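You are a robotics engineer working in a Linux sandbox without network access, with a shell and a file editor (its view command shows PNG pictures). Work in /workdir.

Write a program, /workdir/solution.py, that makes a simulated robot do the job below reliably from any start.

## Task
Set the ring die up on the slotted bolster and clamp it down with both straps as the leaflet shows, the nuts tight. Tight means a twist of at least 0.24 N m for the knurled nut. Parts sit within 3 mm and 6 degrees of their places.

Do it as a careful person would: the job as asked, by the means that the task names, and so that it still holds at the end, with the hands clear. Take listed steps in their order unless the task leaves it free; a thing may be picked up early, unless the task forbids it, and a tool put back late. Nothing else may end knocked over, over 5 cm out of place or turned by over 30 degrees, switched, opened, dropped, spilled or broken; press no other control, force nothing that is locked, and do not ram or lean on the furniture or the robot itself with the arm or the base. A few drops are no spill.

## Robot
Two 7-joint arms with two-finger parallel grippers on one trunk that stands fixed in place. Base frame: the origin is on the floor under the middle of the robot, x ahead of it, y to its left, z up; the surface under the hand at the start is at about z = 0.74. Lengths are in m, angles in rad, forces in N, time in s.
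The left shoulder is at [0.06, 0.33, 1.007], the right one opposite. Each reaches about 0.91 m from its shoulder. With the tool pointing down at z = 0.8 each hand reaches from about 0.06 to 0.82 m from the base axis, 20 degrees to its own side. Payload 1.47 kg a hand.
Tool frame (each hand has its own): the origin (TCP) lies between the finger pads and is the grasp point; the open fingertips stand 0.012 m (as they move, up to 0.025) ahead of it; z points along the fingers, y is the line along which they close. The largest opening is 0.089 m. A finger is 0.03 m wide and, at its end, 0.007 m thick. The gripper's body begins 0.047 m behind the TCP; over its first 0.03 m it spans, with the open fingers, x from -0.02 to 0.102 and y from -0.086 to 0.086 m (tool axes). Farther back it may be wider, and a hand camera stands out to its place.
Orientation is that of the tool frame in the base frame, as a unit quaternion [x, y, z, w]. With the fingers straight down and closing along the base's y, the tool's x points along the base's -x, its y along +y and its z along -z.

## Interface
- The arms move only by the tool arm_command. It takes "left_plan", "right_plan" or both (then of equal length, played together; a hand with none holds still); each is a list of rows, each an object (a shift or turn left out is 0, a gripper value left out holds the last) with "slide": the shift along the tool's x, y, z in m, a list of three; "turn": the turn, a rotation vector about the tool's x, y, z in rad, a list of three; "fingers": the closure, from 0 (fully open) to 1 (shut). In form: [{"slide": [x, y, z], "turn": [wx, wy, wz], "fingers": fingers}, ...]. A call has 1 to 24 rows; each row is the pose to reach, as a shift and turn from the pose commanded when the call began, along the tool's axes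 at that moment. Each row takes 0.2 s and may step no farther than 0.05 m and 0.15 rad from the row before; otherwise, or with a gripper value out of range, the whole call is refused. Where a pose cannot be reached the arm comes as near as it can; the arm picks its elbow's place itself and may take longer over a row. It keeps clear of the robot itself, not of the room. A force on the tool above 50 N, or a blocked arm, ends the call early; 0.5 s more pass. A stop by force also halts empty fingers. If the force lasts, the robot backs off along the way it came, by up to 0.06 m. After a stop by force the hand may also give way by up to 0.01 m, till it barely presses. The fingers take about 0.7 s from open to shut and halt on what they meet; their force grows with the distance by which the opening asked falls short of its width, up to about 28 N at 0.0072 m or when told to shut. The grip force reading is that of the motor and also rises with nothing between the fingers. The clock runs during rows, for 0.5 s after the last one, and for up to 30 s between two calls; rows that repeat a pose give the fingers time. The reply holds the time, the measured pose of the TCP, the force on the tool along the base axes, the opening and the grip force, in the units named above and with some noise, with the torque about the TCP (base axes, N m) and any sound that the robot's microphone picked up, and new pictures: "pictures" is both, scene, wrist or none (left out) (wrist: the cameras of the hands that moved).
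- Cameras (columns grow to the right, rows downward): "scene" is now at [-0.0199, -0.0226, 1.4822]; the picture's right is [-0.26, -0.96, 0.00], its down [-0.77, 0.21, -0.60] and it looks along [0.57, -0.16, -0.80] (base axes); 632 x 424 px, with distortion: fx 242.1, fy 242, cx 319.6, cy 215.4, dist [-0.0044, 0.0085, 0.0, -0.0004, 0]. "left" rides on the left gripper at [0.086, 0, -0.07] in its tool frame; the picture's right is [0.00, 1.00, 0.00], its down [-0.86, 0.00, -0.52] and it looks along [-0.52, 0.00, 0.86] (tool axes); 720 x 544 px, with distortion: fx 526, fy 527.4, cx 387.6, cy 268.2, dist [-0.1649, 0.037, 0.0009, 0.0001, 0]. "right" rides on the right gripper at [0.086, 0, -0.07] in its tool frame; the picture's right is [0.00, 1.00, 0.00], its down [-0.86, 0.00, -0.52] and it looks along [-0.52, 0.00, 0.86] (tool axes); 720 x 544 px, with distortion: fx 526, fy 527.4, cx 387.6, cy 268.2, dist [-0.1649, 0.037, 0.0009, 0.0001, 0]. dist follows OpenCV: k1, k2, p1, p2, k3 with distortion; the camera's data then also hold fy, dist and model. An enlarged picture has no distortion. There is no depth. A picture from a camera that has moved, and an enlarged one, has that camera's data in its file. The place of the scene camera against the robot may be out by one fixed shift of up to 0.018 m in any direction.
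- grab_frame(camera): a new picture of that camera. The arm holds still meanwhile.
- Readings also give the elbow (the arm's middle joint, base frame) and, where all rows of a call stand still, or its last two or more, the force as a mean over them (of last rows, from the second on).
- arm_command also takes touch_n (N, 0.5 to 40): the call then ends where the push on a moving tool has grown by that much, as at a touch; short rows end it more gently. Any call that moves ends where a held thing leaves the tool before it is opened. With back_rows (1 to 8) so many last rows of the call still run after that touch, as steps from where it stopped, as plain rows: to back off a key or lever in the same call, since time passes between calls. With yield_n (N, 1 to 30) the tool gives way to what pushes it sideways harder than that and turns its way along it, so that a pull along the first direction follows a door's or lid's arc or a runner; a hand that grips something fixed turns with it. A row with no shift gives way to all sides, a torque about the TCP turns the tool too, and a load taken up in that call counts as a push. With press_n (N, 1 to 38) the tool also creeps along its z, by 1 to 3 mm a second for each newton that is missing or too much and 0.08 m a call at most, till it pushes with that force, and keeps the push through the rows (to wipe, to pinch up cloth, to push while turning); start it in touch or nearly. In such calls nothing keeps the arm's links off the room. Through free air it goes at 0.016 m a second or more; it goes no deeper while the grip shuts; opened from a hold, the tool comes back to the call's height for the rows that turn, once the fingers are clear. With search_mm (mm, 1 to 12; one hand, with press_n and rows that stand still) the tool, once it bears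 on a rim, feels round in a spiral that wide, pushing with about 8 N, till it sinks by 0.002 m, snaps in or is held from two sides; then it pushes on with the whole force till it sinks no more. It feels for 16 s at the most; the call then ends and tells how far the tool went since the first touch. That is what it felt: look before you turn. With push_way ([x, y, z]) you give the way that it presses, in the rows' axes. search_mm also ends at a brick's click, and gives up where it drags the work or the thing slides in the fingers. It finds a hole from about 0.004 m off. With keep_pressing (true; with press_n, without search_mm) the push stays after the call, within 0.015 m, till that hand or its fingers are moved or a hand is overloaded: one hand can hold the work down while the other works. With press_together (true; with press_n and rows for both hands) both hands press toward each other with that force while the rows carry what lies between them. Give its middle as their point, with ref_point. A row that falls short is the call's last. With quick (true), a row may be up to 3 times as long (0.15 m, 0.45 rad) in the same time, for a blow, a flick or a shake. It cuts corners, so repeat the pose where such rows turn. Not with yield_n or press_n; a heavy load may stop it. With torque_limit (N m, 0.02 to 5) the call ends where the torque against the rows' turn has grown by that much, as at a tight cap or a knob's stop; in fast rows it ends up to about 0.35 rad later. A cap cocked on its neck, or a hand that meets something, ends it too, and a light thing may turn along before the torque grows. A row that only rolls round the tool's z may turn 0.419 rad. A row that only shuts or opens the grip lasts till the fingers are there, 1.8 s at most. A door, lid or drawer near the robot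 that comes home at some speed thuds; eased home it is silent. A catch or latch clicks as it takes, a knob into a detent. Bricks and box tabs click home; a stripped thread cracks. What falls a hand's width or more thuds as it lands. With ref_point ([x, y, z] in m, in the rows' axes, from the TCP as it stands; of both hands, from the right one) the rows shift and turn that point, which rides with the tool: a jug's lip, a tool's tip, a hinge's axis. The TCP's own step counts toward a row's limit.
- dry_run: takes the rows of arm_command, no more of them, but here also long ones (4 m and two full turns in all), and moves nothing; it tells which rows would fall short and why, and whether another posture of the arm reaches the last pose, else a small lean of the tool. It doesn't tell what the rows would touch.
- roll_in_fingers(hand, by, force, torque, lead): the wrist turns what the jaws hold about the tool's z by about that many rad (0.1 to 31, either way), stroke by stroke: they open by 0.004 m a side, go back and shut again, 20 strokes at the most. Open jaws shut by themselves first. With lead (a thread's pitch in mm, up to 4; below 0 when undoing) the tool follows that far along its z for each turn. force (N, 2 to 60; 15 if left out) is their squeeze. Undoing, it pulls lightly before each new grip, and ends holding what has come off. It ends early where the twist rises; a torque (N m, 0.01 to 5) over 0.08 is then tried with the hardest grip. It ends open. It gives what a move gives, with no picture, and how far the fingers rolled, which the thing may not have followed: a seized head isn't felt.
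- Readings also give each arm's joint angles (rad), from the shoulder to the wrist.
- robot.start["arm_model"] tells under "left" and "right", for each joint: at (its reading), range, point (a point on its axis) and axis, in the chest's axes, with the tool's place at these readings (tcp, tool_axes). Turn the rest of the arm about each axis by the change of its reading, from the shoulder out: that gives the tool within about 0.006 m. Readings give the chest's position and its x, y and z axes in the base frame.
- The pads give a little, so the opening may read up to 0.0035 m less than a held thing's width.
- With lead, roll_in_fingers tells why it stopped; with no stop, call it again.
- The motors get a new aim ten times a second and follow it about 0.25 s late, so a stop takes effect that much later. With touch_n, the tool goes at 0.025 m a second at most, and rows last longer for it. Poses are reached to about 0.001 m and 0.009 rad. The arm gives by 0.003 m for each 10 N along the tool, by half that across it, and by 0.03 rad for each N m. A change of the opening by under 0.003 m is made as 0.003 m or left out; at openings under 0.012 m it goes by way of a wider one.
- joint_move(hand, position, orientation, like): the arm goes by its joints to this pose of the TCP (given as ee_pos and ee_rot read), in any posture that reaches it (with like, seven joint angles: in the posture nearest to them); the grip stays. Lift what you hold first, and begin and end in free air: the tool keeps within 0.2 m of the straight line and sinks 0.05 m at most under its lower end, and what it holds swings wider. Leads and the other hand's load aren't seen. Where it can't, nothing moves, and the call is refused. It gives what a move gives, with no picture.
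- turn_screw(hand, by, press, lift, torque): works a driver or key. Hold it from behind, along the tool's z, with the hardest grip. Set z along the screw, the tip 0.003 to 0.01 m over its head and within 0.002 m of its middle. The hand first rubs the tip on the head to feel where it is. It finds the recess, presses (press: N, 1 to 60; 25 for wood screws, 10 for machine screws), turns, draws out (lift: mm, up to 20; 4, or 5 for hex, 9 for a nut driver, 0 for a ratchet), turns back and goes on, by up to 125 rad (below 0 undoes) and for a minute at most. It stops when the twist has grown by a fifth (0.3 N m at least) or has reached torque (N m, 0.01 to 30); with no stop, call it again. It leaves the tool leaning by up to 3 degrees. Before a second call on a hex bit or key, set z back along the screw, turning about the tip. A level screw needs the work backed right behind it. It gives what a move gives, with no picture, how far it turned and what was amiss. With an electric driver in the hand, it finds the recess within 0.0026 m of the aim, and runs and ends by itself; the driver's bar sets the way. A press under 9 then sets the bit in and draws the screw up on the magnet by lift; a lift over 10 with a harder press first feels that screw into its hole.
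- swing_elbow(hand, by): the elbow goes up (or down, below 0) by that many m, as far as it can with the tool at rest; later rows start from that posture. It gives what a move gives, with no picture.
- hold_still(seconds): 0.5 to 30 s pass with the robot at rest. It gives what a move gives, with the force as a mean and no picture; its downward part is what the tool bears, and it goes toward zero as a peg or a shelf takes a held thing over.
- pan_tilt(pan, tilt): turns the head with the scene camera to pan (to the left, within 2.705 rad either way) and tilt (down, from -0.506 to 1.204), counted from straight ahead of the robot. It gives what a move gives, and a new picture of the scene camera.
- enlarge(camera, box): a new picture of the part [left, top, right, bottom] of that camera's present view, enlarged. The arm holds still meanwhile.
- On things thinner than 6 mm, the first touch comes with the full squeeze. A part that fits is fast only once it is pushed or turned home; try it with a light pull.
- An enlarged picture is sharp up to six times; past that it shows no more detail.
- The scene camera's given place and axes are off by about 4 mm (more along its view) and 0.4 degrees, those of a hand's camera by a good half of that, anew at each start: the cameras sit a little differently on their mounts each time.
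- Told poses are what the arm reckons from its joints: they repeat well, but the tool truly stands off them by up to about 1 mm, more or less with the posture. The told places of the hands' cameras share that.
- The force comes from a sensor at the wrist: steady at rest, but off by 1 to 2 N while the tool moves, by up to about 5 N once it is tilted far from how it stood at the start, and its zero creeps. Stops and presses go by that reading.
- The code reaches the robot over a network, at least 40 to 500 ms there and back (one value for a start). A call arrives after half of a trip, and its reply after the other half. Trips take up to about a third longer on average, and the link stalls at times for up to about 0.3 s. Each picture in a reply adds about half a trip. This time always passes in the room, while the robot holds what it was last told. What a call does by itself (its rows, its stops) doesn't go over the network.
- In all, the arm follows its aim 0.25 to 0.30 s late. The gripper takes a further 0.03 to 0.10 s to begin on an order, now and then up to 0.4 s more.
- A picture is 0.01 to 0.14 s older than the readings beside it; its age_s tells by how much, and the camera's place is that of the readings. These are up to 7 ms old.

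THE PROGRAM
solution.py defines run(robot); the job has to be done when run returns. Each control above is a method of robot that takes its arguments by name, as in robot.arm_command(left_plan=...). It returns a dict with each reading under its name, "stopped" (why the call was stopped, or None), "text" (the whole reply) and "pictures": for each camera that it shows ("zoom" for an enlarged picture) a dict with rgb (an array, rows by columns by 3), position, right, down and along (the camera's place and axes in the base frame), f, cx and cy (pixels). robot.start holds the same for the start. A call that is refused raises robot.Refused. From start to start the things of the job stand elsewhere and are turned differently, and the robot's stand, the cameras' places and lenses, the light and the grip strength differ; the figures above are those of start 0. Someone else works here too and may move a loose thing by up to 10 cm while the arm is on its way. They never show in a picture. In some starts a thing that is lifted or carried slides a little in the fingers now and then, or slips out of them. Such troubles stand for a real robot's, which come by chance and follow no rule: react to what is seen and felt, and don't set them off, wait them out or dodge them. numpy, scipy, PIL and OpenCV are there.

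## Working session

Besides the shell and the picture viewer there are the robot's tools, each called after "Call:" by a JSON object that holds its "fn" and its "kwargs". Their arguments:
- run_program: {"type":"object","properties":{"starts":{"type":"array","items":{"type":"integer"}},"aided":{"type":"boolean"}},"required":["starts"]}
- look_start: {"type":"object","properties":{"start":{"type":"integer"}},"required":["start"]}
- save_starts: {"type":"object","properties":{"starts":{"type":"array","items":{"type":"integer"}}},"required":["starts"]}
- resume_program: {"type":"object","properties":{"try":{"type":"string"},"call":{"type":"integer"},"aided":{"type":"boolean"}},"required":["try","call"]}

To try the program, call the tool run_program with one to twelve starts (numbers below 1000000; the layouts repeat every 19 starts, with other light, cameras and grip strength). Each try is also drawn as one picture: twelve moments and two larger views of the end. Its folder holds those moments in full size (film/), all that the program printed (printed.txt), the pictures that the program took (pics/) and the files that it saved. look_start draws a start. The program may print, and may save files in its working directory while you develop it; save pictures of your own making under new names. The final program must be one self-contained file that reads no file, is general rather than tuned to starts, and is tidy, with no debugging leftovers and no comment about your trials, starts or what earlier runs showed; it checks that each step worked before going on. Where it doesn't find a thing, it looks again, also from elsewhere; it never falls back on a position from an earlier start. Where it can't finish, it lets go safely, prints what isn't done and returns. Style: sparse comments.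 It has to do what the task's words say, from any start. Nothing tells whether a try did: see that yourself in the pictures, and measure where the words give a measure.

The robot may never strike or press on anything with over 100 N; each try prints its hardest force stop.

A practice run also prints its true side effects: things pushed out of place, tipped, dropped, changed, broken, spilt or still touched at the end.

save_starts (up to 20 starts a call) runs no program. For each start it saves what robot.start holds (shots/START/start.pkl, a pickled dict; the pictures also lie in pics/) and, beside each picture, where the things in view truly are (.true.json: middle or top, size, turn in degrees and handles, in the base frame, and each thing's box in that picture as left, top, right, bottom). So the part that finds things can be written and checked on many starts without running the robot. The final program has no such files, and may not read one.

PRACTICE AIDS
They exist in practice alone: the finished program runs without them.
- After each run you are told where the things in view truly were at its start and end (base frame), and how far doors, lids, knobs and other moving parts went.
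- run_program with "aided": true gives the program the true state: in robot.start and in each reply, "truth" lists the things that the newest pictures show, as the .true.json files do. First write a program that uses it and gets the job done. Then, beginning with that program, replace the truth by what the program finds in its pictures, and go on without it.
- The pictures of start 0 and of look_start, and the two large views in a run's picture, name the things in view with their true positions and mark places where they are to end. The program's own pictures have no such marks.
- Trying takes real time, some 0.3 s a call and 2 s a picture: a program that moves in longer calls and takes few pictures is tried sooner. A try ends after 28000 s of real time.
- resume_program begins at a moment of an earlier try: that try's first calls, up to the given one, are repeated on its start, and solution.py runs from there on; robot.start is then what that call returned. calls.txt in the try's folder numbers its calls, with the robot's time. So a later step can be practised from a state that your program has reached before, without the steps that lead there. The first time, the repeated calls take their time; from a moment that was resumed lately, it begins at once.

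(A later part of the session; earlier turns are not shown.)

```bash
cd /workdir; cat src/a_geom.py src/b_cam.py
```

```text
"""Set the ring die up on the slotted bolster and clamp it with both straps."""
from collections import namedtuple
from functools import cached_property
from itertools import product

import cv2
import numpy as np
from numpy.lib.stride_tricks import sliding_window_view
from scipy.spatial.transform import Rotation

MM = 1e-3
PI = np.pi


# ---------------------------------------------------------------- frames

def wrap(turn, period=2 * PI):
    return (turn + period / 2) % period - period / 2


def frame(position=(0, 0, 0), turn=(0, 0, 0)):
    T = np.eye(4)
    T[:3, :3] = cv2.Rodrigues(np.asarray(turn, float))[0]
    T[:3, 3] = position
    return T


def level(position, yaw=0.0):
    return frame(position, (0, 0, yaw))


def inverse(T):
    out = np.eye(4)
    out[:3, :3] = T[:3, :3].T
    out[:3, 3] = -T[:3, :3].T @ T[:3, 3]
    return out


def apply(T, points):
    return np.asarray(points, float) @ T[:3, :3].T + T[:3, 3]


def turn_of(T):
    return Rotation.from_matrix(T[:3, :3]).as_rotvec()


def angle(T):
    return np.linalg.norm(turn_of(T))


def yaw_of(T):
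    return np.arctan2(T[1, 0], T[0, 0])


def shifted(T, by):
    return frame(by) @ T


def raised(T, by):
    return shifted(T, (0, 0, by))


def apart(A, B):
    return np.linalg.norm(A[:2, 3] - B[:2, 3])


def unit(v):
    return v / (np.linalg.norm(v, axis=-1, keepdims=True) + 1e-12)


# ---------------------------------------------------------------- shapes (given in mm, kept in m)

def oblong(length, width, corner=0.0, at=(0, 0)):
    a, b, c = length / 2, width / 2, corner
    half = [(a, c - b), (a, b - c), (a - c, b), (c - a, b)] if c else [(a, -b), (a, b)]
    return np.vstack([half, -np.array(half)]) + at


def circle(radius, at=(0, 0), stretch=0.0):
    turns = (np.arange(24) + 0.5) * PI / 12
    points = 1.006 * radius * np.c_[np.cos(turns), np.sin(turns)]
    points[:, 0] += stretch * np.sign(points[:, 0])
    return points + at


def sides(outline):
    ahead = np.roll(outline, -1, 0)
    along = unit(ahead - outline)
    return zip(outline, ahead, np.c_[along[:, 1], -along[:, 0]])


class Shape:
    """Convex blocks and the edges that a camera sees of them."""

    def __init__(self, spacing=2.5, rough=0.0):
        self.spacing, self.rough = spacing, rough * MM
        self.edges = np.zeros((0, 13))  # point, tangent, the normals of the two faces that meet, chamfer
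        self.blocks = []  # (corners, face normals, face offsets)
        self.barrels = []  # (radius, low, high) round the z axis

    def line(self, a, b, face, other, bevel=0.0):
        a, b = np.asarray(a, float), np.asarray(b, float)
        count = max(1, round(np.linalg.norm(b - a) / self.spacing))
        points = a + np.outer((np.arange(count) + 0.5) / count, b - a)
        rest = np.r_[unit(b - a), face, other, bevel * MM]
        self.edges = np.vstack([self.edges, np.c_[points * MM, np.tile(rest, (count, 1))]])

    def rim(self, outline, z, bevel=0.0, facing=1, wall=0):
        """A level outline; its wall looks outward (1), inward (-1) or does not count."""
        for a, b, n in sides(outline):
            self.line((*a, z), (*b, z), (0, 0, facing), (*(wall * n), 0), bevel)
        return self

    def bore(self, outline, height, bevel):
        return self.rim(outline, height, bevel, 1, -1).rim(outline, 0, bevel, -1, -1)

    def block(self, outline, low, high):
        normals = np.array([(*n, 0) for _, _, n in sides(outline)] + [(0, 0, 1), (0, 0, -1)])
        corners = np.array([(*p, z) for p in outline for z in (low, high)]) * MM
        self.blocks.append((corners, normals, (corners @ normals.T).max(0)))
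        return self

    def prism(self, outline, low, high, bevel, foot=None):
        if len(outline) == 4:
            faces = list(sides(outline))
            for (corner, _, n), (_, _, m) in zip(faces, np.roll(faces, 1, 0)):
                self.line((*corner, low + 1), (*corner, high - 1), (*n, 0), (*m, 0), bevel)
        self.rim(outline, high, bevel, 1, 1).rim(outline, low, bevel if foot is None else foot, -1, 1)
        return self.block(outline, low, high)

    def barrel(self, radius, low, high, bevel, foot=None):
        self.barrels.append((radius * MM, low * MM, (high - bevel) * MM))
        return self.prism(circle(radius), low, high, bevel, foot)

    @cached_property
    def corners(self):
        return np.vstack([corners for corners, _, _ in self.blocks])

    @cached_property
    def cloud(self):
        """Points all over the surface."""
        found = [self.corners, self.edges[:, :3]]
        for corners, normals, offsets in self.blocks:
            steps = [np.linspace(a, b, int((b - a) / (1.6 * self.spacing * MM)) + 2)
                     for a, b in zip(corners.min(0), corners.max(0))]
            grid = np.stack(np.meshgrid(*steps), -1).reshape(-1, 3)
            found.append(grid[abs((grid @ normals.T - offsets).max(1) + MM) < 1.01 * MM])
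        return np.vstack(found)

    def bottom(self, pose):
        return apply(pose, self.corners)[:, 2].min()

    def seen_from(self, eye):
        """Points and tangents of the edges that show from a place in the shape's own frame."""
        e = self.edges
        view = unit(eye - e[:, :3])
        first, second = (view * e[:, 6:9]).sum(1), (view * e[:, 9:12]).sum(1)
        # A chamfer shows by its middle where both faces show, else by its side on the outline.
        side = np.where(np.minimum(first, second) > 0.1, 0.5, (first + second > 0) == (first > second))[:, None]
        points = e[:, :3] - e[:, 12:] * (side * e[:, 6:9] + (1 - side) * e[:, 9:12])
        found = [np.c_[points, e[:, 3:6]][np.maximum(first, second) > 0.15]]
        distance = np.hypot(eye[0], eye[1])
        for radius, low, high in self.barrels:
            z = np.arange(low + MM, high - 0.5 * MM, self.spacing * MM)
            if distance > max(1.5 * radius, 0.15 * abs(eye[2])):
                for sign in (1, -1):
                    turn = np.arctan2(eye[1], eye[0]) + sign * np.arccos(radius / distance)
                    rows = np.tile([radius * np.cos(turn), radius * np.sin(turn), 0, 0, 0, 1], (len(z), 1))
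                    rows[:, 2] = z
                    found.append(rows)
        found = np.vstack(found)
        found = found[~self.hides(eye, found[:, :3], -1.3 * MM)]
        return found[:, :3], found[:, 3:]

    def hides(self, eye, points, margin):
        hidden = np.zeros(len(points), bool)
        for _, normals, offsets in self.blocks:
            room = offsets + margin - normals @ eye
            rate = (points - eye) @ normals.T + 1e-12
            enter = np.where(rate < 0, room / rate, 0).max(1)
            leave = np.where(rate > 0, room / rate, 1).min(1)
            hidden |= np.maximum(enter, 0) < np.minimum(leave, 1)
        return hidden


TOP = 28  # the bolster's top over the bench
LINE = 9  # the set-up's middle line behind the bolster's middle
SLOT, POCKET, FLOOR, MOUTH = 72, 106, 8, -44
DOWELS = ((20, 19), (-20, -19))


def bolster_shape():
    shape = Shape(3.0).block(oblong(252, 110), 0, TOP)
    outline = [(126, 55), (-126, 55), (-126, -55)]
    for x in (-SLOT, SLOT):
        wall = [(11.4, -55), (11.4, -29), (5.4, -23), (5.4, 14.4)]
        outline += [(x - u, v) for u, v in wall] + [(x + u, v) for u, v in wall[::-1]]
    shape.rim(np.array(outline + [(126, -55)], float), TOP)
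    for x in (-POCKET, POCKET):
        shape.rim(oblong(25.6, 37.6, at=(x, LINE)), TOP)
    for x, y in DOWELS:
        shape.block(circle(3, (x, y + LINE)), TOP, TOP + 12)
        shape.rim(circle(2.2, (x, y + LINE))[::2], TOP + 12)
    return shape


def holder_shape():
    shape = Shape().prism(oblong(84, 56, 1.5), 0, 18, 0.4).bore(circle(15.4), 18, 0.35)
    for at in DOWELS:
        shape.bore(circle(3.5, at)[::2], 18, 0.3)
    return shape


SHAPES = {
    'bolster': bolster_shape(),
    'bolt': Shape(2.0).prism(oblong(22, 22, 2), 0, 9, 0.8).barrel(5, 9, 72, 1.1, 0),
    'holder': holder_shape(),
    'die': Shape().barrel(15, 0, 28, 1.2, 0.6).bore(circle(5.6), 28, 0.7),
    'heel': Shape(2.0).prism(oblong(24, 36), 0, 21, 0.8),
    'strap': Shape().prism(oblong(84, 30, 5), 0, 12, 0.7).bore(circle(5.5, stretch=1.5), 12, 0.7),
    'washer': Shape().barrel(13, 0, 8, 0.5).bore(circle(5.4), 8, 0.4),
    'nut': Shape(rough=0.5).barrel(16.5, 0, 18, 0.2).bore(circle(5.2), 18, 0.25),
}
HEIGHT = {kind: shape.corners[:, 2].max() for kind, shape in SHAPES.items()}
SYMMETRY = {'bolster': 2 * PI, 'bolt': PI / 2, 'holder': PI, 'heel': PI, 'strap': PI, 'die': 0, 'washer': 0, 'nut': 0}


# ---------------------------------------------------------------- pictures

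def tip_depth(gap):
    """How far the fingertips stand ahead of the TCP: the fingers swing on links."""
    return np.sqrt(0.055 ** 2 - (gap / 2 - 0.009) ** 2) - 0.030


def finger_shape(gap):
    shape, tip, inner = Shape(), tip_depth(gap) / MM, gap / MM / 2
    for sign in (1, -1):
        shape.block(oblong(32, 8, at=(0, sign * (inner + 4))), tip - 9, tip)
        shape.block(oblong(32, 14, at=(0, sign * (inner + 7))), tip - 50, tip - 8)
        shape.block(oblong(20, 45, at=(0, sign * (inner + 24))), tip - 80, tip - 42)
    return shape


class View:
    """A hand camera's picture, with the place from which it was taken."""

    def __init__(self, picture, tool, gap, mount=np.eye(4)):
        self.told = frame(picture['position'])
        axes = np.array([picture['right'], picture['down'], picture['along']], float).T
        self.told[:3, :3] = Rotation.from_matrix(axes).as_matrix()
        self.pose = self.told @ mount
        self.focal = np.array([picture['f'], picture.get('fy', picture['f'])])
        self.centre = np.array([picture['cx'], picture['cy']])
        self.dist = np.asarray(picture.get('dist', np.zeros(5)), float)
        self.tool = tool
        self.fingers = finger_shape(gap), tool
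        rgb = cv2.GaussianBlur(np.asarray(picture['rgb'], np.float32), (0, 0), 0.7)
        self.size = np.array(rgb.shape[1::-1])
        self.image = np.log(rgb + 12)

    @property
    def eye(self):
        return self.pose[:3, 3]

    def project(self, points, pose=None):
        q = apply(inverse(self.pose if pose is None else pose), points)
        depth = np.maximum(q[..., 2], 1e-3)
        x, y = q[..., 0] / depth, q[..., 1] / depth
        r2 = np.minimum(x * x + y * y, 2.0)
        k1, k2, p1, p2, k3 = self.dist
        gain = 1 + r2 * (k1 + r2 * (k2 + r2 * k3))
        u = x * gain + 2 * p1 * x * y + p2 * (r2 + 2 * x * x)
        v = y * gain + 2 * p2 * x * y + p1 * (r2 + 2 * y * y)
        return np.stack([u, v], -1) * self.focal + self.centre

    def spot(self, pixel, z):
        """The point at height z that lies behind a pixel."""
        ray = cv2.undistortPoints(((pixel - self.centre) / self.focal).reshape(1, 1, 2), np.eye(3), self.dist)
        ray = self.pose[:3, :3] @ np.append(ray, 1)
        return self.eye + ray * (z - self.eye[2]) / ray[2]

    def inside(self, pixels, border=3):
        return ((pixels > border) & (pixels < self.size - 1 - border)).all(-1)

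    def sample(self, pixels, image=None):
        pixels = pixels.astype(np.float32)
        return cv2.remap(self.image if image is None else image, pixels[..., 0], pixels[..., 1],
                         cv2.INTER_LINEAR, borderMode=cv2.BORDER_REPLICATE)

    def shows(self, points, covers=()):
        clear = self.inside(self.project(points))
        for shape, pose in (self.fingers, *covers):
            back = inverse(pose)
            clear &= ~shape.hides(apply(back, self.eye), apply(back, points), 0.7 * MM)
        return clear

    def cover_mask(self, covers, grow=3):
        mask = np.zeros(self.size[::-1], np.uint8)
        for shape, pose in covers:
            for corners, _, _ in shape.blocks:
                steps = np.linspace(0, 1, 4)[:, None, None]
                points = np.vstack([corners + steps * (np.roll(corners, k, 0) - corners) for k in (1, 2)])
                points = apply(pose, points.reshape(-1, 3))
                points = points[apply(inverse(self.pose), points)[:, 2] > 0.01]
                if len(points):
                    hull = cv2.convexHull(np.clip(self.project(points), -3000, 3000).astype(np.int32))
                    cv2.fillConvexPoly(mask, hull, 1)
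        return cv2.dilate(mask, np.ones((2 * grow + 1,) * 2, np.uint8)) > 0

    def directions(self, zoom):
        """The picture's edges at that zoom as complex numbers, with their angles doubled."""
        small = cv2.resize(self.image, None, fx=zoom, fy=zoom, interpolation=cv2.INTER_AREA)
        small = cv2.GaussianBlur(small, (0, 0), 0.6)
        slope = (cv2.Sobel(small, cv2.CV_32F, 1, 0) + 1j * cv2.Sobel(small, cv2.CV_32F, 0, 1)) / 8
        field = (slope ** 2).sum(2)
        field /= abs(field) + 0.035 ** 2
        hidden = cv2.resize(self.cover_mask([self.fingers]).astype(np.uint8), field.shape[::-1]) > 0
        return np.where(hidden, 0, field).astype(np.complex64)

    def scale(self, point):
        """Pixels for each metre at that point."""
        return self.focal[0] / max(apply(inverse(self.pose), point)[2], 0.02)

    def trace(self, shape, pose, reach, covers=()):
        """For each edge point in sight: the nearest step in the picture, across the edge."""
        points, tangents = shape.seen_from(apply(inverse(pose), self.eye))
        keep = self.shows(apply(pose, points), covers)
        total = max(len(points), 1)
        points, tangents = points[keep], tangents[keep]
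        if not len(points):
            return Trace(points, np.zeros((0, 2)), np.zeros((0, 2)), np.zeros(0), np.zeros(0), 0.0)
        pixels = self.project(apply(pose, points))
        along = unit(self.project(apply(pose, points + 1e-4 * tangents)) - pixels)
        across = np.c_[-along[:, 1], along[:, 0]]
        steps = np.arange(-np.ceil(reach) - 1.5, np.ceil(reach) + 1.6, 0.5)
        strips = [self.sample((pixels + t * along)[:, None] + steps[:, None] * across[:, None]) for t in (-1, 0, 1)]
        profile = sum(strips) / 3
        slope = np.linalg.norm(profile[:, 4:] - profile[:, :-4], axis=2)
        slope_along = np.linalg.norm(strips[2] - strips[0], axis=2)[:, 2:-2]
        steps = steps[2:-2]
        peak = np.zeros(slope.shape, bool)
        peak[:, 1:-1] = (slope[:, 1:-1] >= slope[:, :-2]) & (slope[:, 1:-1] > slope[:, 2:])
        merit = np.clip(slope - slope_along, 0, None)
        merit = peak * merit ** 2 / (merit ** 2 + 0.1 ** 2)
        best = (merit * slope ** 0.3 * np.exp(-0.5 * (steps / reach) ** 2)).argmax(1).clip(1, len(steps) - 2)
        rows = np.arange(len(best))
        a, b, c = (slope[rows, best + k] for k in (-1, 0, 1))
        offset = steps[best] + np.clip(0.25 * (a - c) / (a - 2 * b + c - 1e-9), -0.5, 0.5)
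        return Trace(points, pixels + offset[:, None] * across, across, offset, merit[rows, best], len(points) / total)


class Trace:
    def __init__(self, points, pixels, across, offset, weight, share):
        self.points, self.pixels, self.across = points, pixels, across
        self.offset, self.weight, self.share = offset, weight, share

    def miss(self, view, pose, camera=None):
        return ((view.project(apply(pose, self.points), camera) - self.pixels) * self.across).sum(1)

    def support(self, slack):
        if not len(self.weight):
            return 0.0
        return np.mean(np.minimum(1.5 * self.weight, 1) * np.exp(-0.5 * (self.offset / slack) ** 2))


def robust_step(miss, x, weight, spread, slack):
    """One reweighted Gauss-Newton step; spread is how far each unknown may stray from zero."""
    now = miss(x)
    free = np.flatnonzero(spread)
    J = np.array([(miss(x + 1e-5 * np.eye(len(x))[k]) - now) / 1e-5 for k in free]).T
    w = weight / (1 + (now / slack) ** 2) ** 2
    prior = 1 / spread[free] ** 2
    x = x.copy()
    x[free] -= np.linalg.solve((J.T * w) @ J + np.diag(prior), (J.T * w) @ now + prior * x[free])
    return x


def agreement(views, shape, pose, covers=(), play=0.5 * MM):
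    """The part of a shape's edges in sight that the pictures show, and how many whole sights of it they add up to."""
    found = share = 1e-9
    for view in views:
        slack = max((play + shape.rough / 2) * view.scale(pose[:3, 3]), 0.9)
        trace = view.trace(shape, pose, 2 * slack, covers)
        found, share = found + trace.share * trace.support(slack), share + trace.share
    return found / (share + 1e-3), share


def fit(views, shape, pose, spread, reach=3 * MM, covers=(), axes=np.eye(4)):
    """Shift and turn a shape (along the given axes) till its edges lie on the pictures'; gives the agreement too."""
    pivot = axes.copy()
    pivot[:3, 3] = apply(pose, shape.corners.mean(0))
    local = inverse(pivot) @ pose
    scale = np.mean([view.scale(pivot[:3, 3]) for view in views])
    x, spread = np.zeros(6), np.asarray(spread, float)

    def moved(v):
        return pivot @ frame(v[:3], v[3:]) @ local

    def miss(v):
        return np.concatenate([trace.miss(view, moved(v)) for trace, view in zip(traces, views)])

    for pixels in np.geomspace(max(reach * scale, 2.5), max((0.6 * MM + shape.rough) * scale, 1.5), 4):
        traces = [view.trace(shape, moved(x), pixels, covers) for view in views]
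        weight = np.concatenate([trace.weight for trace in traces])
        if len(weight) < 8:
            return pose, 0.0, 0.0
        for _ in range(2):
            x = robust_step(miss, x, weight, spread, 0.7 * pixels)
    return moved(x), *agreement(views, shape, moved(x), covers)


def calibrate(views, pose, shift, rise):
    """The camera's true seat on the hand and the bolster's pose, from views of it from several sides."""
    spread = np.r_[[1.5 * MM] * 3, [0.003] * 3, shift, shift, rise, 0.002, 0.002, 5 * shift, [0.4 * MM] * 3 * len(views)]
    x = np.zeros(len(spread))

    def unpack(v):
        mount = frame(v[:3], v[3:6])
        cameras = [shifted(view.told @ mount, by) for view, by in zip(views, v[12:].reshape(-1, 3))]
        return mount, pose @ frame(v[6:9], v[9:12]), cameras

    def miss(v):
        _, bolster, cameras = unpack(v)
        return np.concatenate([t.miss(view, bolster, c) for t, view, c in zip(traces, views, cameras)])

    for reach in (10, 7, 4, 2.5, 1.5):
        mount, bolster, cameras = unpack(x)
        for view, camera in zip(views, cameras):
            view.pose = camera
        traces = [view.trace(SHAPES['bolster'], bolster, reach) for view in views]
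        for _ in range(2):
            x = robust_step(miss, x, np.concatenate([t.weight for t in traces]), spread, 0.7 * reach)
    mount, bolster, _ = unpack(x)
    for view in views:
        view.pose = view.told @ mount
    return mount, level(bolster[:3, 3], yaw_of(bolster)), np.mean([t.support(1.0) for t in traces])
```

```bash
cd /workdir; cat src/c_bench.py
```

```text
# ---------------------------------------------------------------- what stands on the bench

COUNT = {'bolster': 1, 'bolt': 2, 'holder': 1, 'die': 1, 'heel': 2, 'strap': 2, 'washer': 2, 'nut': 2}
WARM = ('holder', 'heel', 'nut')
LEAFLET_WIDTH, LEAFLET_LENGTH, LEAFLET_LEAN = 420, 327, 0.63
CELL = 3 * MM
GRID = np.stack(np.meshgrid(np.arange(0.12, 1.05, CELL), np.arange(-0.75, 0.55, CELL), indexing='ij'), -1)
TILE = 40
ON_BENCH = (0.05, 0.05, 1.5 * MM, 0, 0, 0.5)
ANY_WAY = (0.02, 0.02, 0.02, 0.3, 0.3, 0.3)


def resting(kind, turn):
    """A thing turned so, with its middle over the origin and its lowest corner level with it."""
    pose = frame(turn=turn)
    corners = apply(pose, SHAPES[kind].corners)
    return shifted(pose, -np.append(corners.mean(0)[:2], corners[:, 2].min()))


def attitudes(kind, tilts):
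    axes = [(0, 1, 0), (1, 0, 0)] if SYMMETRY[kind] == PI else [(0, 1, 0)]
    return [np.eye(4)] + [resting(kind, tilt * np.array(axis)) for tilt, axis in product(tilts, axes)]


# how far things are tilted when they lie fallen on the bench, and when they lean on something
FALLEN = {'bolt': [PI / 2 + 0.095], 'die': [PI / 2], 'nut': [PI / 2], 'heel': [PI / 2]}
LEANING = {kind: [0.4, 0.8, 1.2, PI / 2] + [2, 2.5, 3] * (kind == 'bolt') for kind in COUNT}


class Thing:
    def __init__(self, kind, pose, views=(), score=0.0):
        self.kind, self.shape, self.pose = kind, SHAPES[kind], pose
        self.views, self.score = list(views), score  # the pictures that gave the pose, and how well
        self.seated = False

    @property
    def body(self):
        return self.shape, self.pose

    @property
    def middle(self):
        return apply(self.pose, (0, 0, HEIGHT[self.kind] / 2))

    @property
    def loose(self):
        return not self.seated and self.kind != 'bolster'

    @property
    def upright(self):
        return self.pose[2, 2] > 0.99


class Colours:
    """A view's pixels sorted into the blue bench top, grey steel, and warm brass and paint."""

    def __init__(self, view, blue):
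        image = cv2.GaussianBlur(view.image, (0, 0), 1.0)
        chroma = image[..., 2] - image[..., 0]
        fingers = view.cover_mask([view.fingers], 6)
        if blue is None:
            blue = np.percentile(chroma[~fingers], 80)
        like = abs(chroma - blue) < 0.12
        self.blue = np.median(chroma[like]) if like.mean() > 0.1 else blue
        self.warmth = self.blue - chroma
        self.green = image[..., 1] - (image[..., 0] + image[..., 2]) / 2
        self.light = image.mean(2)
        self.bare = (self.warmth < 0.17) & ~fingers
        self.warm = (self.warmth > 0.62) & ~fingers
        self.grey = ~self.bare & ~self.warm & ~fingers

    def like(self, kind):
        return self.warm if kind in WARM else self.grey

    def suit(self, kind, mask):
        if not mask.any():
            return False
        if kind not in WARM:
            return self.grey[mask].mean() > 0.4 and self.warm[mask].mean() < 0.4
        warm = mask & self.warm
        glare = self.light[mask] > 5.35
        return (self.warm[mask] | glare).mean() > 0.55 and warm.sum() > 0.05 * mask.sum() and \
            (np.median(self.green[warm]) < 0.11) == (kind == 'heel')


def candidates(view, kind, rest, z, wanted, most):
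    """The poses near the wanted pixels at which the outline of a thing, resting so on level z, best lies on edges."""
    shape = SHAPES[kind]
    corners = apply(rest, shape.corners)
    middle = corners.mean(0)
    size = max(np.linalg.norm(np.ptp(corners[:, :2], axis=0)), 0.055)
    zoom = min(1.0, 65 / size / view.scale(view.spot(view.centre, z)))
    pad = 4 * TILE
    windows = sliding_window_view(np.pad(view.directions(zoom), pad), (TILE, TILE))[..., ::2, ::2]
    period = SYMMETRY[kind] if rest[2, 2] > 0.99 else 2 * PI
    yaws = np.arange(0, max(period, 0.01) - 0.001, PI / 30)
    step, matches, best = TILE / zoom, [], []
    for u, v in product(np.arange(0, view.size[0], step), np.arange(0, view.size[1], step)):
        centre = np.array([u, v]) + step / 2
        (left, top), (right, bottom) = np.clip([centre - 0.75 * step, centre + 0.75 * step], 0, None).astype(int)
        if wanted[top:bottom, left:right].mean() < 0.03:
            continue
        place = view.spot(centre, z + middle[2])
        found = []
        for yaw in yaws:
            pose = level(place, yaw) @ shifted(rest, -middle)
            points, tangents = shape.seen_from(apply(inverse(pose), view.eye))
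            keep = slice(None, None, len(points) // 90 + 1)
            pixels, ahead = view.project(apply(pose, [points[keep], points[keep] + MM * tangents[keep]]))
            across = -(unit(ahead - pixels) @ (1, 1j)) ** 2
            at = np.clip(np.round((pixels + 0.5) * zoom - 0.5).astype(int) + pad - TILE // 2,
                         0, np.array(windows.shape[1::-1]) - 1)
            score = (across.conj().astype(np.complex64)[:, None, None] * windows[at[:, 1], at[:, 0]]).real.mean(0)
            found.append((score.max(), np.unravel_index(score.argmax(), score.shape), pose))
        score, (row, column), pose = max(found, key=lambda match: match[0])
        if score > 0.27:
            moved = view.spot(centre + (2 * np.array([column, row]) - TILE // 2) / zoom, place[2])
            matches.append((score, shifted(pose, moved - place)))
    for _, pose in sorted(matches, key=lambda match: -match[0]):
        if all(apart(pose, other) > 0.008 for other in best):
            best.append(pose)
    return best[:most]


class Bench:
    def __init__(self):
        self.z = 0.74
        self.things = []
        self.boards = []  # the leaflet, as a shape and its pose
        self.blue = None
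        self.doubtful = []  # matches too weak to be trusted while there is more to look at
        self.lost = []  # where things were last known that are not there any more
        self.ground = np.zeros(GRID.shape[:2], np.int8)  # 1 bare, -1 taken, 0 not seen

    def all(self, kind):
        return [thing for thing in self.things if thing.kind == kind]

    @property
    def bolster(self):
        return self.all('bolster')[0]

    def missing(self):
        return [kind for kind, count in COUNT.items() if len(self.all(kind)) < count]

    def bodies(self, *without):
        return [thing.body for thing in self.things if thing not in without] + self.boards

    def cloud(self, *without):
        return np.vstack([np.zeros((0, 3))] + [apply(pose, shape.cloud) for shape, pose in self.bodies(*without)])

    def cells(self, height=0.0):
        return np.dstack([GRID, np.full(self.ground.shape, self.z + height)])

    def index(self, points):
        index = np.round((points[:, :2] - GRID[0, 0]) / CELL).astype(int)
        return tuple(np.clip(index, 0, np.array(self.ground.shape) - 1).T)

    def ground_at(self, points):
        return self.ground[self.index(points)]

    def room(self, without):
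        """For each cell, how far the bench top is bare round it."""
        free = (self.ground > 0).astype(np.uint8)
        free[self.index(self.cloud(without))] = 0
        return cv2.distanceTransform(free, cv2.DIST_L2, 5) * CELL

    def clutter(self):
        """Whatever else is not bare bench top, taken to be as high as a small carton."""
        return self.cells(0.02)[cv2.erode((self.ground < 0).astype(np.uint8), np.ones((2, 2))) > 0]

    def astray(self, thing):
        """Whether a loose thing has fallen over or lies on something."""
        return thing.loose and not (thing.upright and thing.pose[2, 3] < self.z + 1.5 * MM)

    def settled(self, kind, pose, within=1.5 * MM):
        """The pose with the upper of two like ends on top, and brought down to the bench where it is that near."""
        if pose[2, 2] < -0.2 and kind not in ('bolt', 'holder'):
            pose = pose @ frame((0, 0, HEIGHT[kind]), (PI, 0, 0))
        over = SHAPES[kind].bottom(pose) - self.z
        if over > within:
            return pose
        return level((*pose[:2, 3], self.z), yaw_of(pose)) if pose[2, 2] > 0.99 else raised(pose, -over)

    def judge(self, view, colours, kind, pose, hidden):
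        """Fit a thing to the picture and score it by its edges, colour and surroundings."""
        shifts, reach = ((-0.01, 0, 0.01), 6 * MM) if kind == 'bolster' else ((0,), 3 * MM)
        fits = [fit([view], SHAPES[kind], pose @ frame((x, 0, 0)), ON_BENCH, reach, self.bodies()) for x in shifts]
        seen, support, share = max(fits, key=lambda result: result[1])
        thing = Thing(kind, seen, [view])
        if support < 0.33 or share < 0.6:
            return thing
        scale = view.scale(thing.middle)
        inner, near, far = (view.cover_mask([thing.body], round(grow * scale)) for grow in (0, 3 * MM, 7 * MM))
        around = far & ~near & ~hidden
        if around.any() and colours.suit(kind, inner & ~hidden):
            thing.score = support * np.sqrt(share) * min(1, colours.bare[around].mean() / 0.9) ** 2
        thing.pose = sighted(view, seen, kind, pose[2, 3])
        return thing

    def detect(self, view, colours, kinds, fallen=False):
        hidden = view.cover_mask([view.fingers] + self.bodies(), 4)
        free = ~hidden & (cv2.dilate(colours.bare.astype(np.uint8), np.ones((31, 31))) > 0)
        return [self.judge(view, colours, kind, pose, hidden)
                for kind in kinds for rest in attitudes(kind, FALLEN.get(kind, []) * fallen)
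                for pose in candidates(view, kind, rest, self.z, colours.like(kind) & free, 8)]

    def adopt(self, found, least=0.5):
        for thing in sorted(found, key=lambda thing: -thing.score):
            if 0.35 < thing.score <= least:
                self.doubtful.append(thing)
            elif thing.score > least and thing.kind in self.missing():
                core = thing.shape.blocks[0][0].mean(0)
                cloud = apply(thing.pose, np.vstack([thing.shape.cloud, core]))
                if all(depth(other.body, cloud) < 3 * MM for other in self.things):
                    self.things.append(thing)
                    log('found', thing.kind, thing.middle * 1e3, thing.pose[:3, 2] * 10, thing.score) if self.lost else 0  #dev

    def track_down(self, kind, views):
        """Search the last picture for a thing in any attitude and at any height; the others must bear it out."""
        *others, view = views
        shape, colours, covers = SHAPES[kind], Colours(view, self.blue), self.bodies()
        small = [thing.body for thing in self.things if thing.kind != 'bolster']
        hidden = view.cover_mask([view.fingers] + small + self.boards, 2)
        best = Thing(kind, None, score=0.5)
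        for rest in attitudes(kind, LEANING[kind]):
            for pose in candidates(view, kind, rest, self.z + 0.025, colours.like(kind) & ~hidden, 4):
                pose = fit([view], shape, pose, ANY_WAY, 2 * MM)[0]
                foot = self.z + pose[2, 3] - shape.bottom(pose)
                seeing = [other for other in others if other.shows(apply(pose, shape.corners)).mean() > 0.5][-3:]
                poses = [sighted(view, pose, kind, foot + rise) for rise in np.arange(0, 75, 3) * MM]
                pose = max(poses, key=lambda pose: np.prod(agreement(seeing, shape, pose, covers, 1.2 * MM)))
                pose, support, share = fit(seeing + [view], shape, pose, ANY_WAY, 3 * MM, covers)
                inner = view.cover_mask([(shape, pose)], 0) & ~hidden
                if support > best.score and share > 1.2 and colours.suit(kind, inner):
                    best = Thing(kind, self.settled(kind, pose), seeing + [view], support)
        if best.views:
            self.things.append(best)
            log('tracked', kind, best.middle * 1e3, best.pose[:3, 2] * 10, best.score)  #dev

    def forget(self, thing):
        log('lost', thing.kind, thing.pose[:3, 3] * 1e3)  #dev
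        self.things.remove(thing)
        self.lost.append(thing)
        self.doubtful = []

    def take_in(self, views):
        """Make out the bench from scratch, from pictures that overlap."""
        self.blue = np.median([Colours(view, None).blue for view in views])
        colours = [Colours(view, self.blue) for view in views]
        self.things = []
        for kinds in (['bolster'], [kind for kind in COUNT if kind != 'bolster']):
            self.adopt([thing for pair in zip(views, colours) for thing in self.detect(*pair, kinds)])
        for pair in zip(views, colours):
            self.chart(*pair)
        if self.all('bolster'):
            self.find_leaflet()
            for pair in zip(views, colours):
                self.chart(*pair)

    def review(self, view, held=None, wanted=None):
        """Bring what is known up to date with a new picture."""
        colours = Colours(view, self.blue)
        for thing in [thing for thing in self.things if thing.loose and thing is not held]:
            covers = self.bodies(thing)
            if thing is not wanted and view.shows(apply(thing.pose, thing.shape.corners), covers).mean() < 0.7:
                continue
            if self.astray(thing) and thing.views:
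                views = thing.views[-2:] + [view]
                seen = fit(views, thing.shape, thing.pose, ANY_WAY, 4 * MM, covers)[0]
                seen, support = self.settled(thing.kind, seen), agreement([view], thing.shape, seen, covers)[0]
            else:
                views = [view]
                seen, support, _ = fit(views, thing.shape, thing.pose, ON_BENCH, 4 * MM, covers)
                seen = sighted(view, seen, thing.kind, thing.pose[2, 3])
            inner = view.cover_mask([thing.body], 0) & ~view.cover_mask([view.fingers] + covers)
            gone = inner.any() and colours.bare[inner].mean() > 0.4
            closer = all(view.scale(thing.middle) > other.scale(thing.middle) for other in thing.views)
            log('see', thing.kind, (seen - thing.pose)[:3, 3] * 1e3, seen[:3, 2] * 10 if self.astray(thing) else '', support) if thing is wanted else 0  #dev
            if support < 0.42 and (gone or thing is wanted):
                self.forget(thing)
            elif support > 0.42 and (thing is wanted or closer):
                thing.pose, thing.views = seen, views
        self.adopt(self.detect(view, colours, [kind for kind in self.missing() if kind != 'bolster'], True))
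        self.chart(view, colours)

    def chart(self, view, colours):
        pixels = view.project(self.cells())
        seen = view.inside(pixels) & (apply(inverse(view.pose), self.cells())[..., 2] > 0.05)
        grow = round(2.5 * MM * view.scale(view.spot(view.centre, self.z)))
        hidden = view.cover_mask([view.fingers] + self.bodies(), grow + 2)
        u, v = np.round(pixels[seen]).astype(int).T
        self.ground[seen] = np.where(colours.bare[v, u], 1, np.where(hidden[v, u], self.ground[seen].clip(0), -1))
        for thing in self.things:
            if thing.shape.bottom(thing.pose) < self.z + 3 * MM:
                corners = apply(thing.pose, thing.shape.corners)
                hull = cv2.convexHull(np.round((corners[:, 1::-1] - GRID[0, 0, ::-1]) / CELL).astype(np.int32))
                cv2.fillConvexPoly(self.ground, hull, 1)

    def find_leaflet(self):
        """It leans back from a long straight foot, at which the bare top ends."""
        backed = np.all([np.roll(self.ground, -k, 0) < (k > 3) for k in range(1, 16)], 0)
        foot = GRID[(self.ground > 0) & backed & (abs(GRID[..., 1] - self.bolster.pose[1, 3]) < 0.42)]
        best = np.zeros((0, 3)), None
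        for point, yaw in product(foot[::6], -PI / 2 + np.arange(-0.4, 0.4, 0.015)):
            line = level((*point, self.z), yaw)
            local = apply(inverse(line), np.c_[foot, np.full(len(foot), self.z)])
            local = local[(abs(local[:, 1]) < CELL) & (abs(local[:, 0]) < LEAFLET_WIDTH * MM)]
            if len(local) > len(best[0]):
                best = local, line
        local, line = best
        if len(local) * CELL > 0.1:
            along = np.median(local[:, 0]) + np.arange(-100, 101) * 4 * MM
            bare = self.ground_at(apply(line, np.c_[along, np.full(201, 0.012), np.zeros(201)])) > 0
            low = along[:100][bare[:100]].max(initial=along[0])
            high = along[100:][bare[100:]].min(initial=along[-1])
            low, high = max(low, high - LEAFLET_WIDTH * MM) if bare[100:].any() else low, \
                min(high, low + LEAFLET_WIDTH * MM) if bare[:100].any() else high
            low, high = min(low, local[:, 0].min()), max(high, local[:, 0].max())
            board = Shape(8.0).block(oblong((high - low) / MM + 20, 2), 0, LEAFLET_LENGTH)
            self.boards = [(board, line @ frame(((low + high) / 2, 0, 0), (-LEAFLET_LEAN, 0, 0)))]


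def sighted(view, pose, kind, z):
    """The pose slid along the line of sight to the height z."""
    ray = apply(pose, (0, 0, 0.7 * HEIGHT[kind] if kind != 'bolt' else 0.02)) - view.eye
    return shifted(pose, ray * (z - pose[2, 3]) / ray[2])


def depth(body, points):
    """How deep the points reach into a body."""
    shape, pose = body
    points = apply(inverse(pose), points)
    return max((offsets - points @ normals.T).min(1).max() for _, normals, offsets in shape.blocks)
```

```bash
cd /workdir; cat src/d_arm.py
```

```text
# ---------------------------------------------------------------- arms

OPEN = 0.089
SHOULDERS = {'left': np.array([0.06, 0.33, 1.007]), 'right': np.array([0.06, -0.33, 1.007])}


class Trouble(Exception):
    """A step that did not work."""


def hand_pose(position, heading, lean=0.0):
    """Fingers down with the camera toward heading; a lean swings the fingertips to the camera's side."""
    return level(position, heading) @ frame(turn=(PI, 0, 0)) @ frame(turn=(0, lean, 0))


def lean_of(pose):
    return turn_of(inverse(hand_pose((0, 0, 0), yaw_of(pose))) @ pose)


def hand_boxes(gap, load=None):
    """The hand as boxes that reach up from an end: middle x, y, half sizes x, y and the end's z (tool axes)."""
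    inner, tip = gap / MM / 2, tip_depth(gap) / MM
    knuckle = 51 + 0.84 * inner
    boxes = [(0, 0, 37, 52, -47), (60, 0, 43, 20, -60), (-40, 0, 16, 20, -80), (0, 0, 50, 50, -100)]
    for outer, half, end in ((inner + 7, 15.5, tip), (inner + 13.5, 15.5, tip - 9),
                             ((inner + 13.5 + knuckle) / 2, 10, tip - 40), (knuckle, 10, tip - 50)):
        boxes += [(0, sign * (outer + inner) / 2, half, (outer - inner) / 2, end) for sign in (1, -1)]
    boxes = np.array(boxes) * MM
    if load is not None:
        low, high = load.min(0), load.max(0)
        boxes = np.vstack([boxes, [*(low + high)[:2] / 2, *(high - low)[:2] / 2, high[2]]])
    return boxes


def distances(pose, boxes, cloud):
    """For each point and box: how far the point lies beside the box, and how far beyond its end."""
    near = cloud[np.linalg.norm(cloud[:, :2] - pose[:2, 3], axis=1) < 0.15]
    q = apply(inverse(pose), near)[:, None]
    beside = np.maximum(abs(q[..., 0] - boxes[:, 0]) - boxes[:, 2], abs(q[..., 1] - boxes[:, 1]) - boxes[:, 3])
    return beside, q[..., 2] - boxes[:, 4]


def clearance(pose, boxes, cloud):
    return np.maximum(*distances(pose, boxes, cloud)).min(initial=1.0)


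def lowest(pose, boxes):
    ends = apply(pose, boxes[:, [0, 1, 4]])[:, 2]
    return (ends - boxes[:, 2:4] @ abs(pose[2, :2])).min()


def lift_needed(pose, boxes, cloud, floor, margin):
    lift = max(floor + margin - lowest(pose, boxes), 0.0)
    while (short := margin - clearance(raised(pose, lift), boxes, cloud)) > 0:
        lift += max(short, 2 * MM)
    return lift


class Arm:
    def __init__(self, robot, hand):
        self.robot, self.hand = robot, hand
        self.side = 1 if hand == 'right' else -1
        self.shoulder = SHOULDERS[hand]
        self.mount, self.gauged = np.eye(4), False  # how the camera sits off its told place
        self.thing = self.hold = None  # what the fingers hold, and its pose in the tool frame
        self.width = 0.0
        self.note(robot.start)
        self.aim = self.tool  # the pose last commanded, from which rows count

    def note(self, reply):
        self.reply = reply
        self.tool = frame(self.reading('ee_pos'), Rotation.from_quat(self.reading('ee_rot')).as_rotvec())
        self.gap = self.reading('finger_gap')
        return not reply['stopped']

    def call(self, control, **arguments):
        try:
            return self.note(getattr(self.robot, control)(**arguments))
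        except self.robot.Refused as refusal:
            raise Trouble(f'the {self.hand} arm refused a move: {refusal}') from refusal

    def reading(self, name):
        return self.reply[f'{self.hand}_{name}']

    def boxes(self, gap=None):
        load = None if self.thing is None else apply(self.hold, self.thing.shape.corners)
        return hand_boxes(max(self.gap, gap or 0), load)

    def bearing(self, position):
        return np.arctan2(position[1] - self.shoulder[1], position[0] - self.shoulder[0])

    def wrist(self, pose):
        return wrap(self.bearing(pose[:3, 3]) - yaw_of(pose))

    def spare(self, pose):
        """How much farther the arm could stretch."""
        along = pose[:3, 2]
        wrist = pose[:3, 3] - 0.247 * along - self.shoulder
        wrist -= 0.076 * unit(np.cross(np.cross(along, wrist), along))
        return 0.638 - np.linalg.norm(wrist)

    def reaches(self, pose):
        lean = lean_of(pose)[1]
        return self.spare(pose) > 0 and abs(self.wrist(pose)) < (1.0 if lean > 0.65 else 2.3 if lean < -0.45 else 2.6)

    def within(self, pose):
        """The pose, drawn toward the shoulder as far as need be."""
        while self.spare(pose) < 0:
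            pose = shifted(pose, 2 * MM * unit((self.shoulder - pose[:3, 3]) * (1, 1, 0)))
        return pose

    def route(self, start, goal, step=0.045):
        """Poses along the straight line, turning the way round that the wrist allows."""
        ends = [np.r_[T[:3, 3], self.wrist(T), lean_of(T)] for T in (start, goal)]
        change = ends[1] - ends[0]
        count = max(1, np.ceil(np.linalg.norm(change[:3]) / step))
        while True:
            states = ends[0] + np.outer(np.arange(count + 1) / count, change)
            poses = [hand_pose(s[:3], self.bearing(s) - s[3]) @ frame(turn=s[4:]) for s in states]
            if max(angle(inverse(a) @ b) for a, b in zip(poses, poses[1:])) < 3 * step:
                return poses[1:]
            count = np.ceil(1.2 * count)

    def play(self, poses, gap=None, **options):
        """Run through the poses; False where the move was stopped."""
        for k in range(0, len(poses), 22):
            steps = [inverse(self.aim) @ pose for pose in poses[k:k + 22]]
            rows, last = [], np.zeros(3)
            for step in steps:
                turn = turn_of(step)
                last = turn - 2 * PI * unit(turn) * (np.linalg.norm(turn - last) > PI)
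                rows.append({'slide': step[:3, 3].tolist(), 'turn': last.tolist()})
            if gap is not None:
                rows[0]['fingers'] = float(np.clip(1 - gap / OPEN, 0, 1))
            arrived = self.call('arm_command', **{self.hand + '_plan': rows}, **options)
            self.aim = self.aim @ frame(rows[-1]['slide'], rows[-1]['turn'])
            if not arrived or np.linalg.norm((self.tool - self.aim)[:3, 3]) > 0.012:
                self.aim = self.tool
                return False
        return True

    def go(self, *goals, gap=None):
        """Through free air from one goal to the next."""
        poses = [self.aim]
        for goal in goals:
            poses += self.route(poses[-1], goal) + [goal]
        if not self.play(poses[1:], gap):
            raise Trouble(f'the {self.hand} arm {self.reply["stopped"] or "fell short"}')
        error = inverse(self.aim) @ self.tool
        shift, turn = error[:3, 3], turn_of(error)
        share = 1 if np.linalg.norm(shift) > 1.6 * MM or np.linalg.norm(turn) > 0.012 else 0.3
        self.aim = self.aim @ frame(share * shift, share * turn)

    def feel(self, goal, force, speed, first=()):
        """Move (by way of the first poses) toward the goal till the push has grown by force; True at a touch."""
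        start = [self.aim, *first][-1]
        way, turn = goal[:3, 3] - start[:3, 3], turn_of(inverse(start) @ goal)
        count = int(max(np.linalg.norm(way) / (0.2 * speed), np.linalg.norm(turn) / 0.05)) + 1
        poses = [shifted(start, way * t) @ frame(turn=turn * t) for t in np.arange(1, count + 1) / count]
        return not self.play([*first, *poses], touch_n=force)

    def roll(self, start, by, step, gap, **options):
        """Set the fingers, then roll round the tool's z from that pose."""
        turns = np.linspace(0, by, int(abs(by) / step) + 2)
        return self.play([start @ level((0, 0, 0), turn) for turn in [*turns, by]], gap, **options)

    def grip(self, gap):
        self.play([self.aim], gap)

    def holds(self):
        return self.thing is not None and self.reading('finger_force') > 5 and self.gap > self.width - 6 * MM

    def stopped_by(self, cause):
        return cause in (self.reply['stopped'] or '')

    def jump(self, pose):
        like = [self.side * self.bearing(pose[:3, 3]), 0, 0, 1.7, 0, 1.4, self.side * self.wrist(pose)]
        arrived = self.call('joint_move', hand=self.hand, position=pose[:3, 3].tolist(), like=[float(a) for a in like],
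                            orientation=Rotation.from_matrix(pose[:3, :3]).as_quat().tolist())
        self.aim = pose if arrived else self.tool

    def look(self):
        self.play([self.aim], pictures='wrist')
        return View(self.reply['pictures'][self.hand], self.tool, self.gap, self.mount)
```

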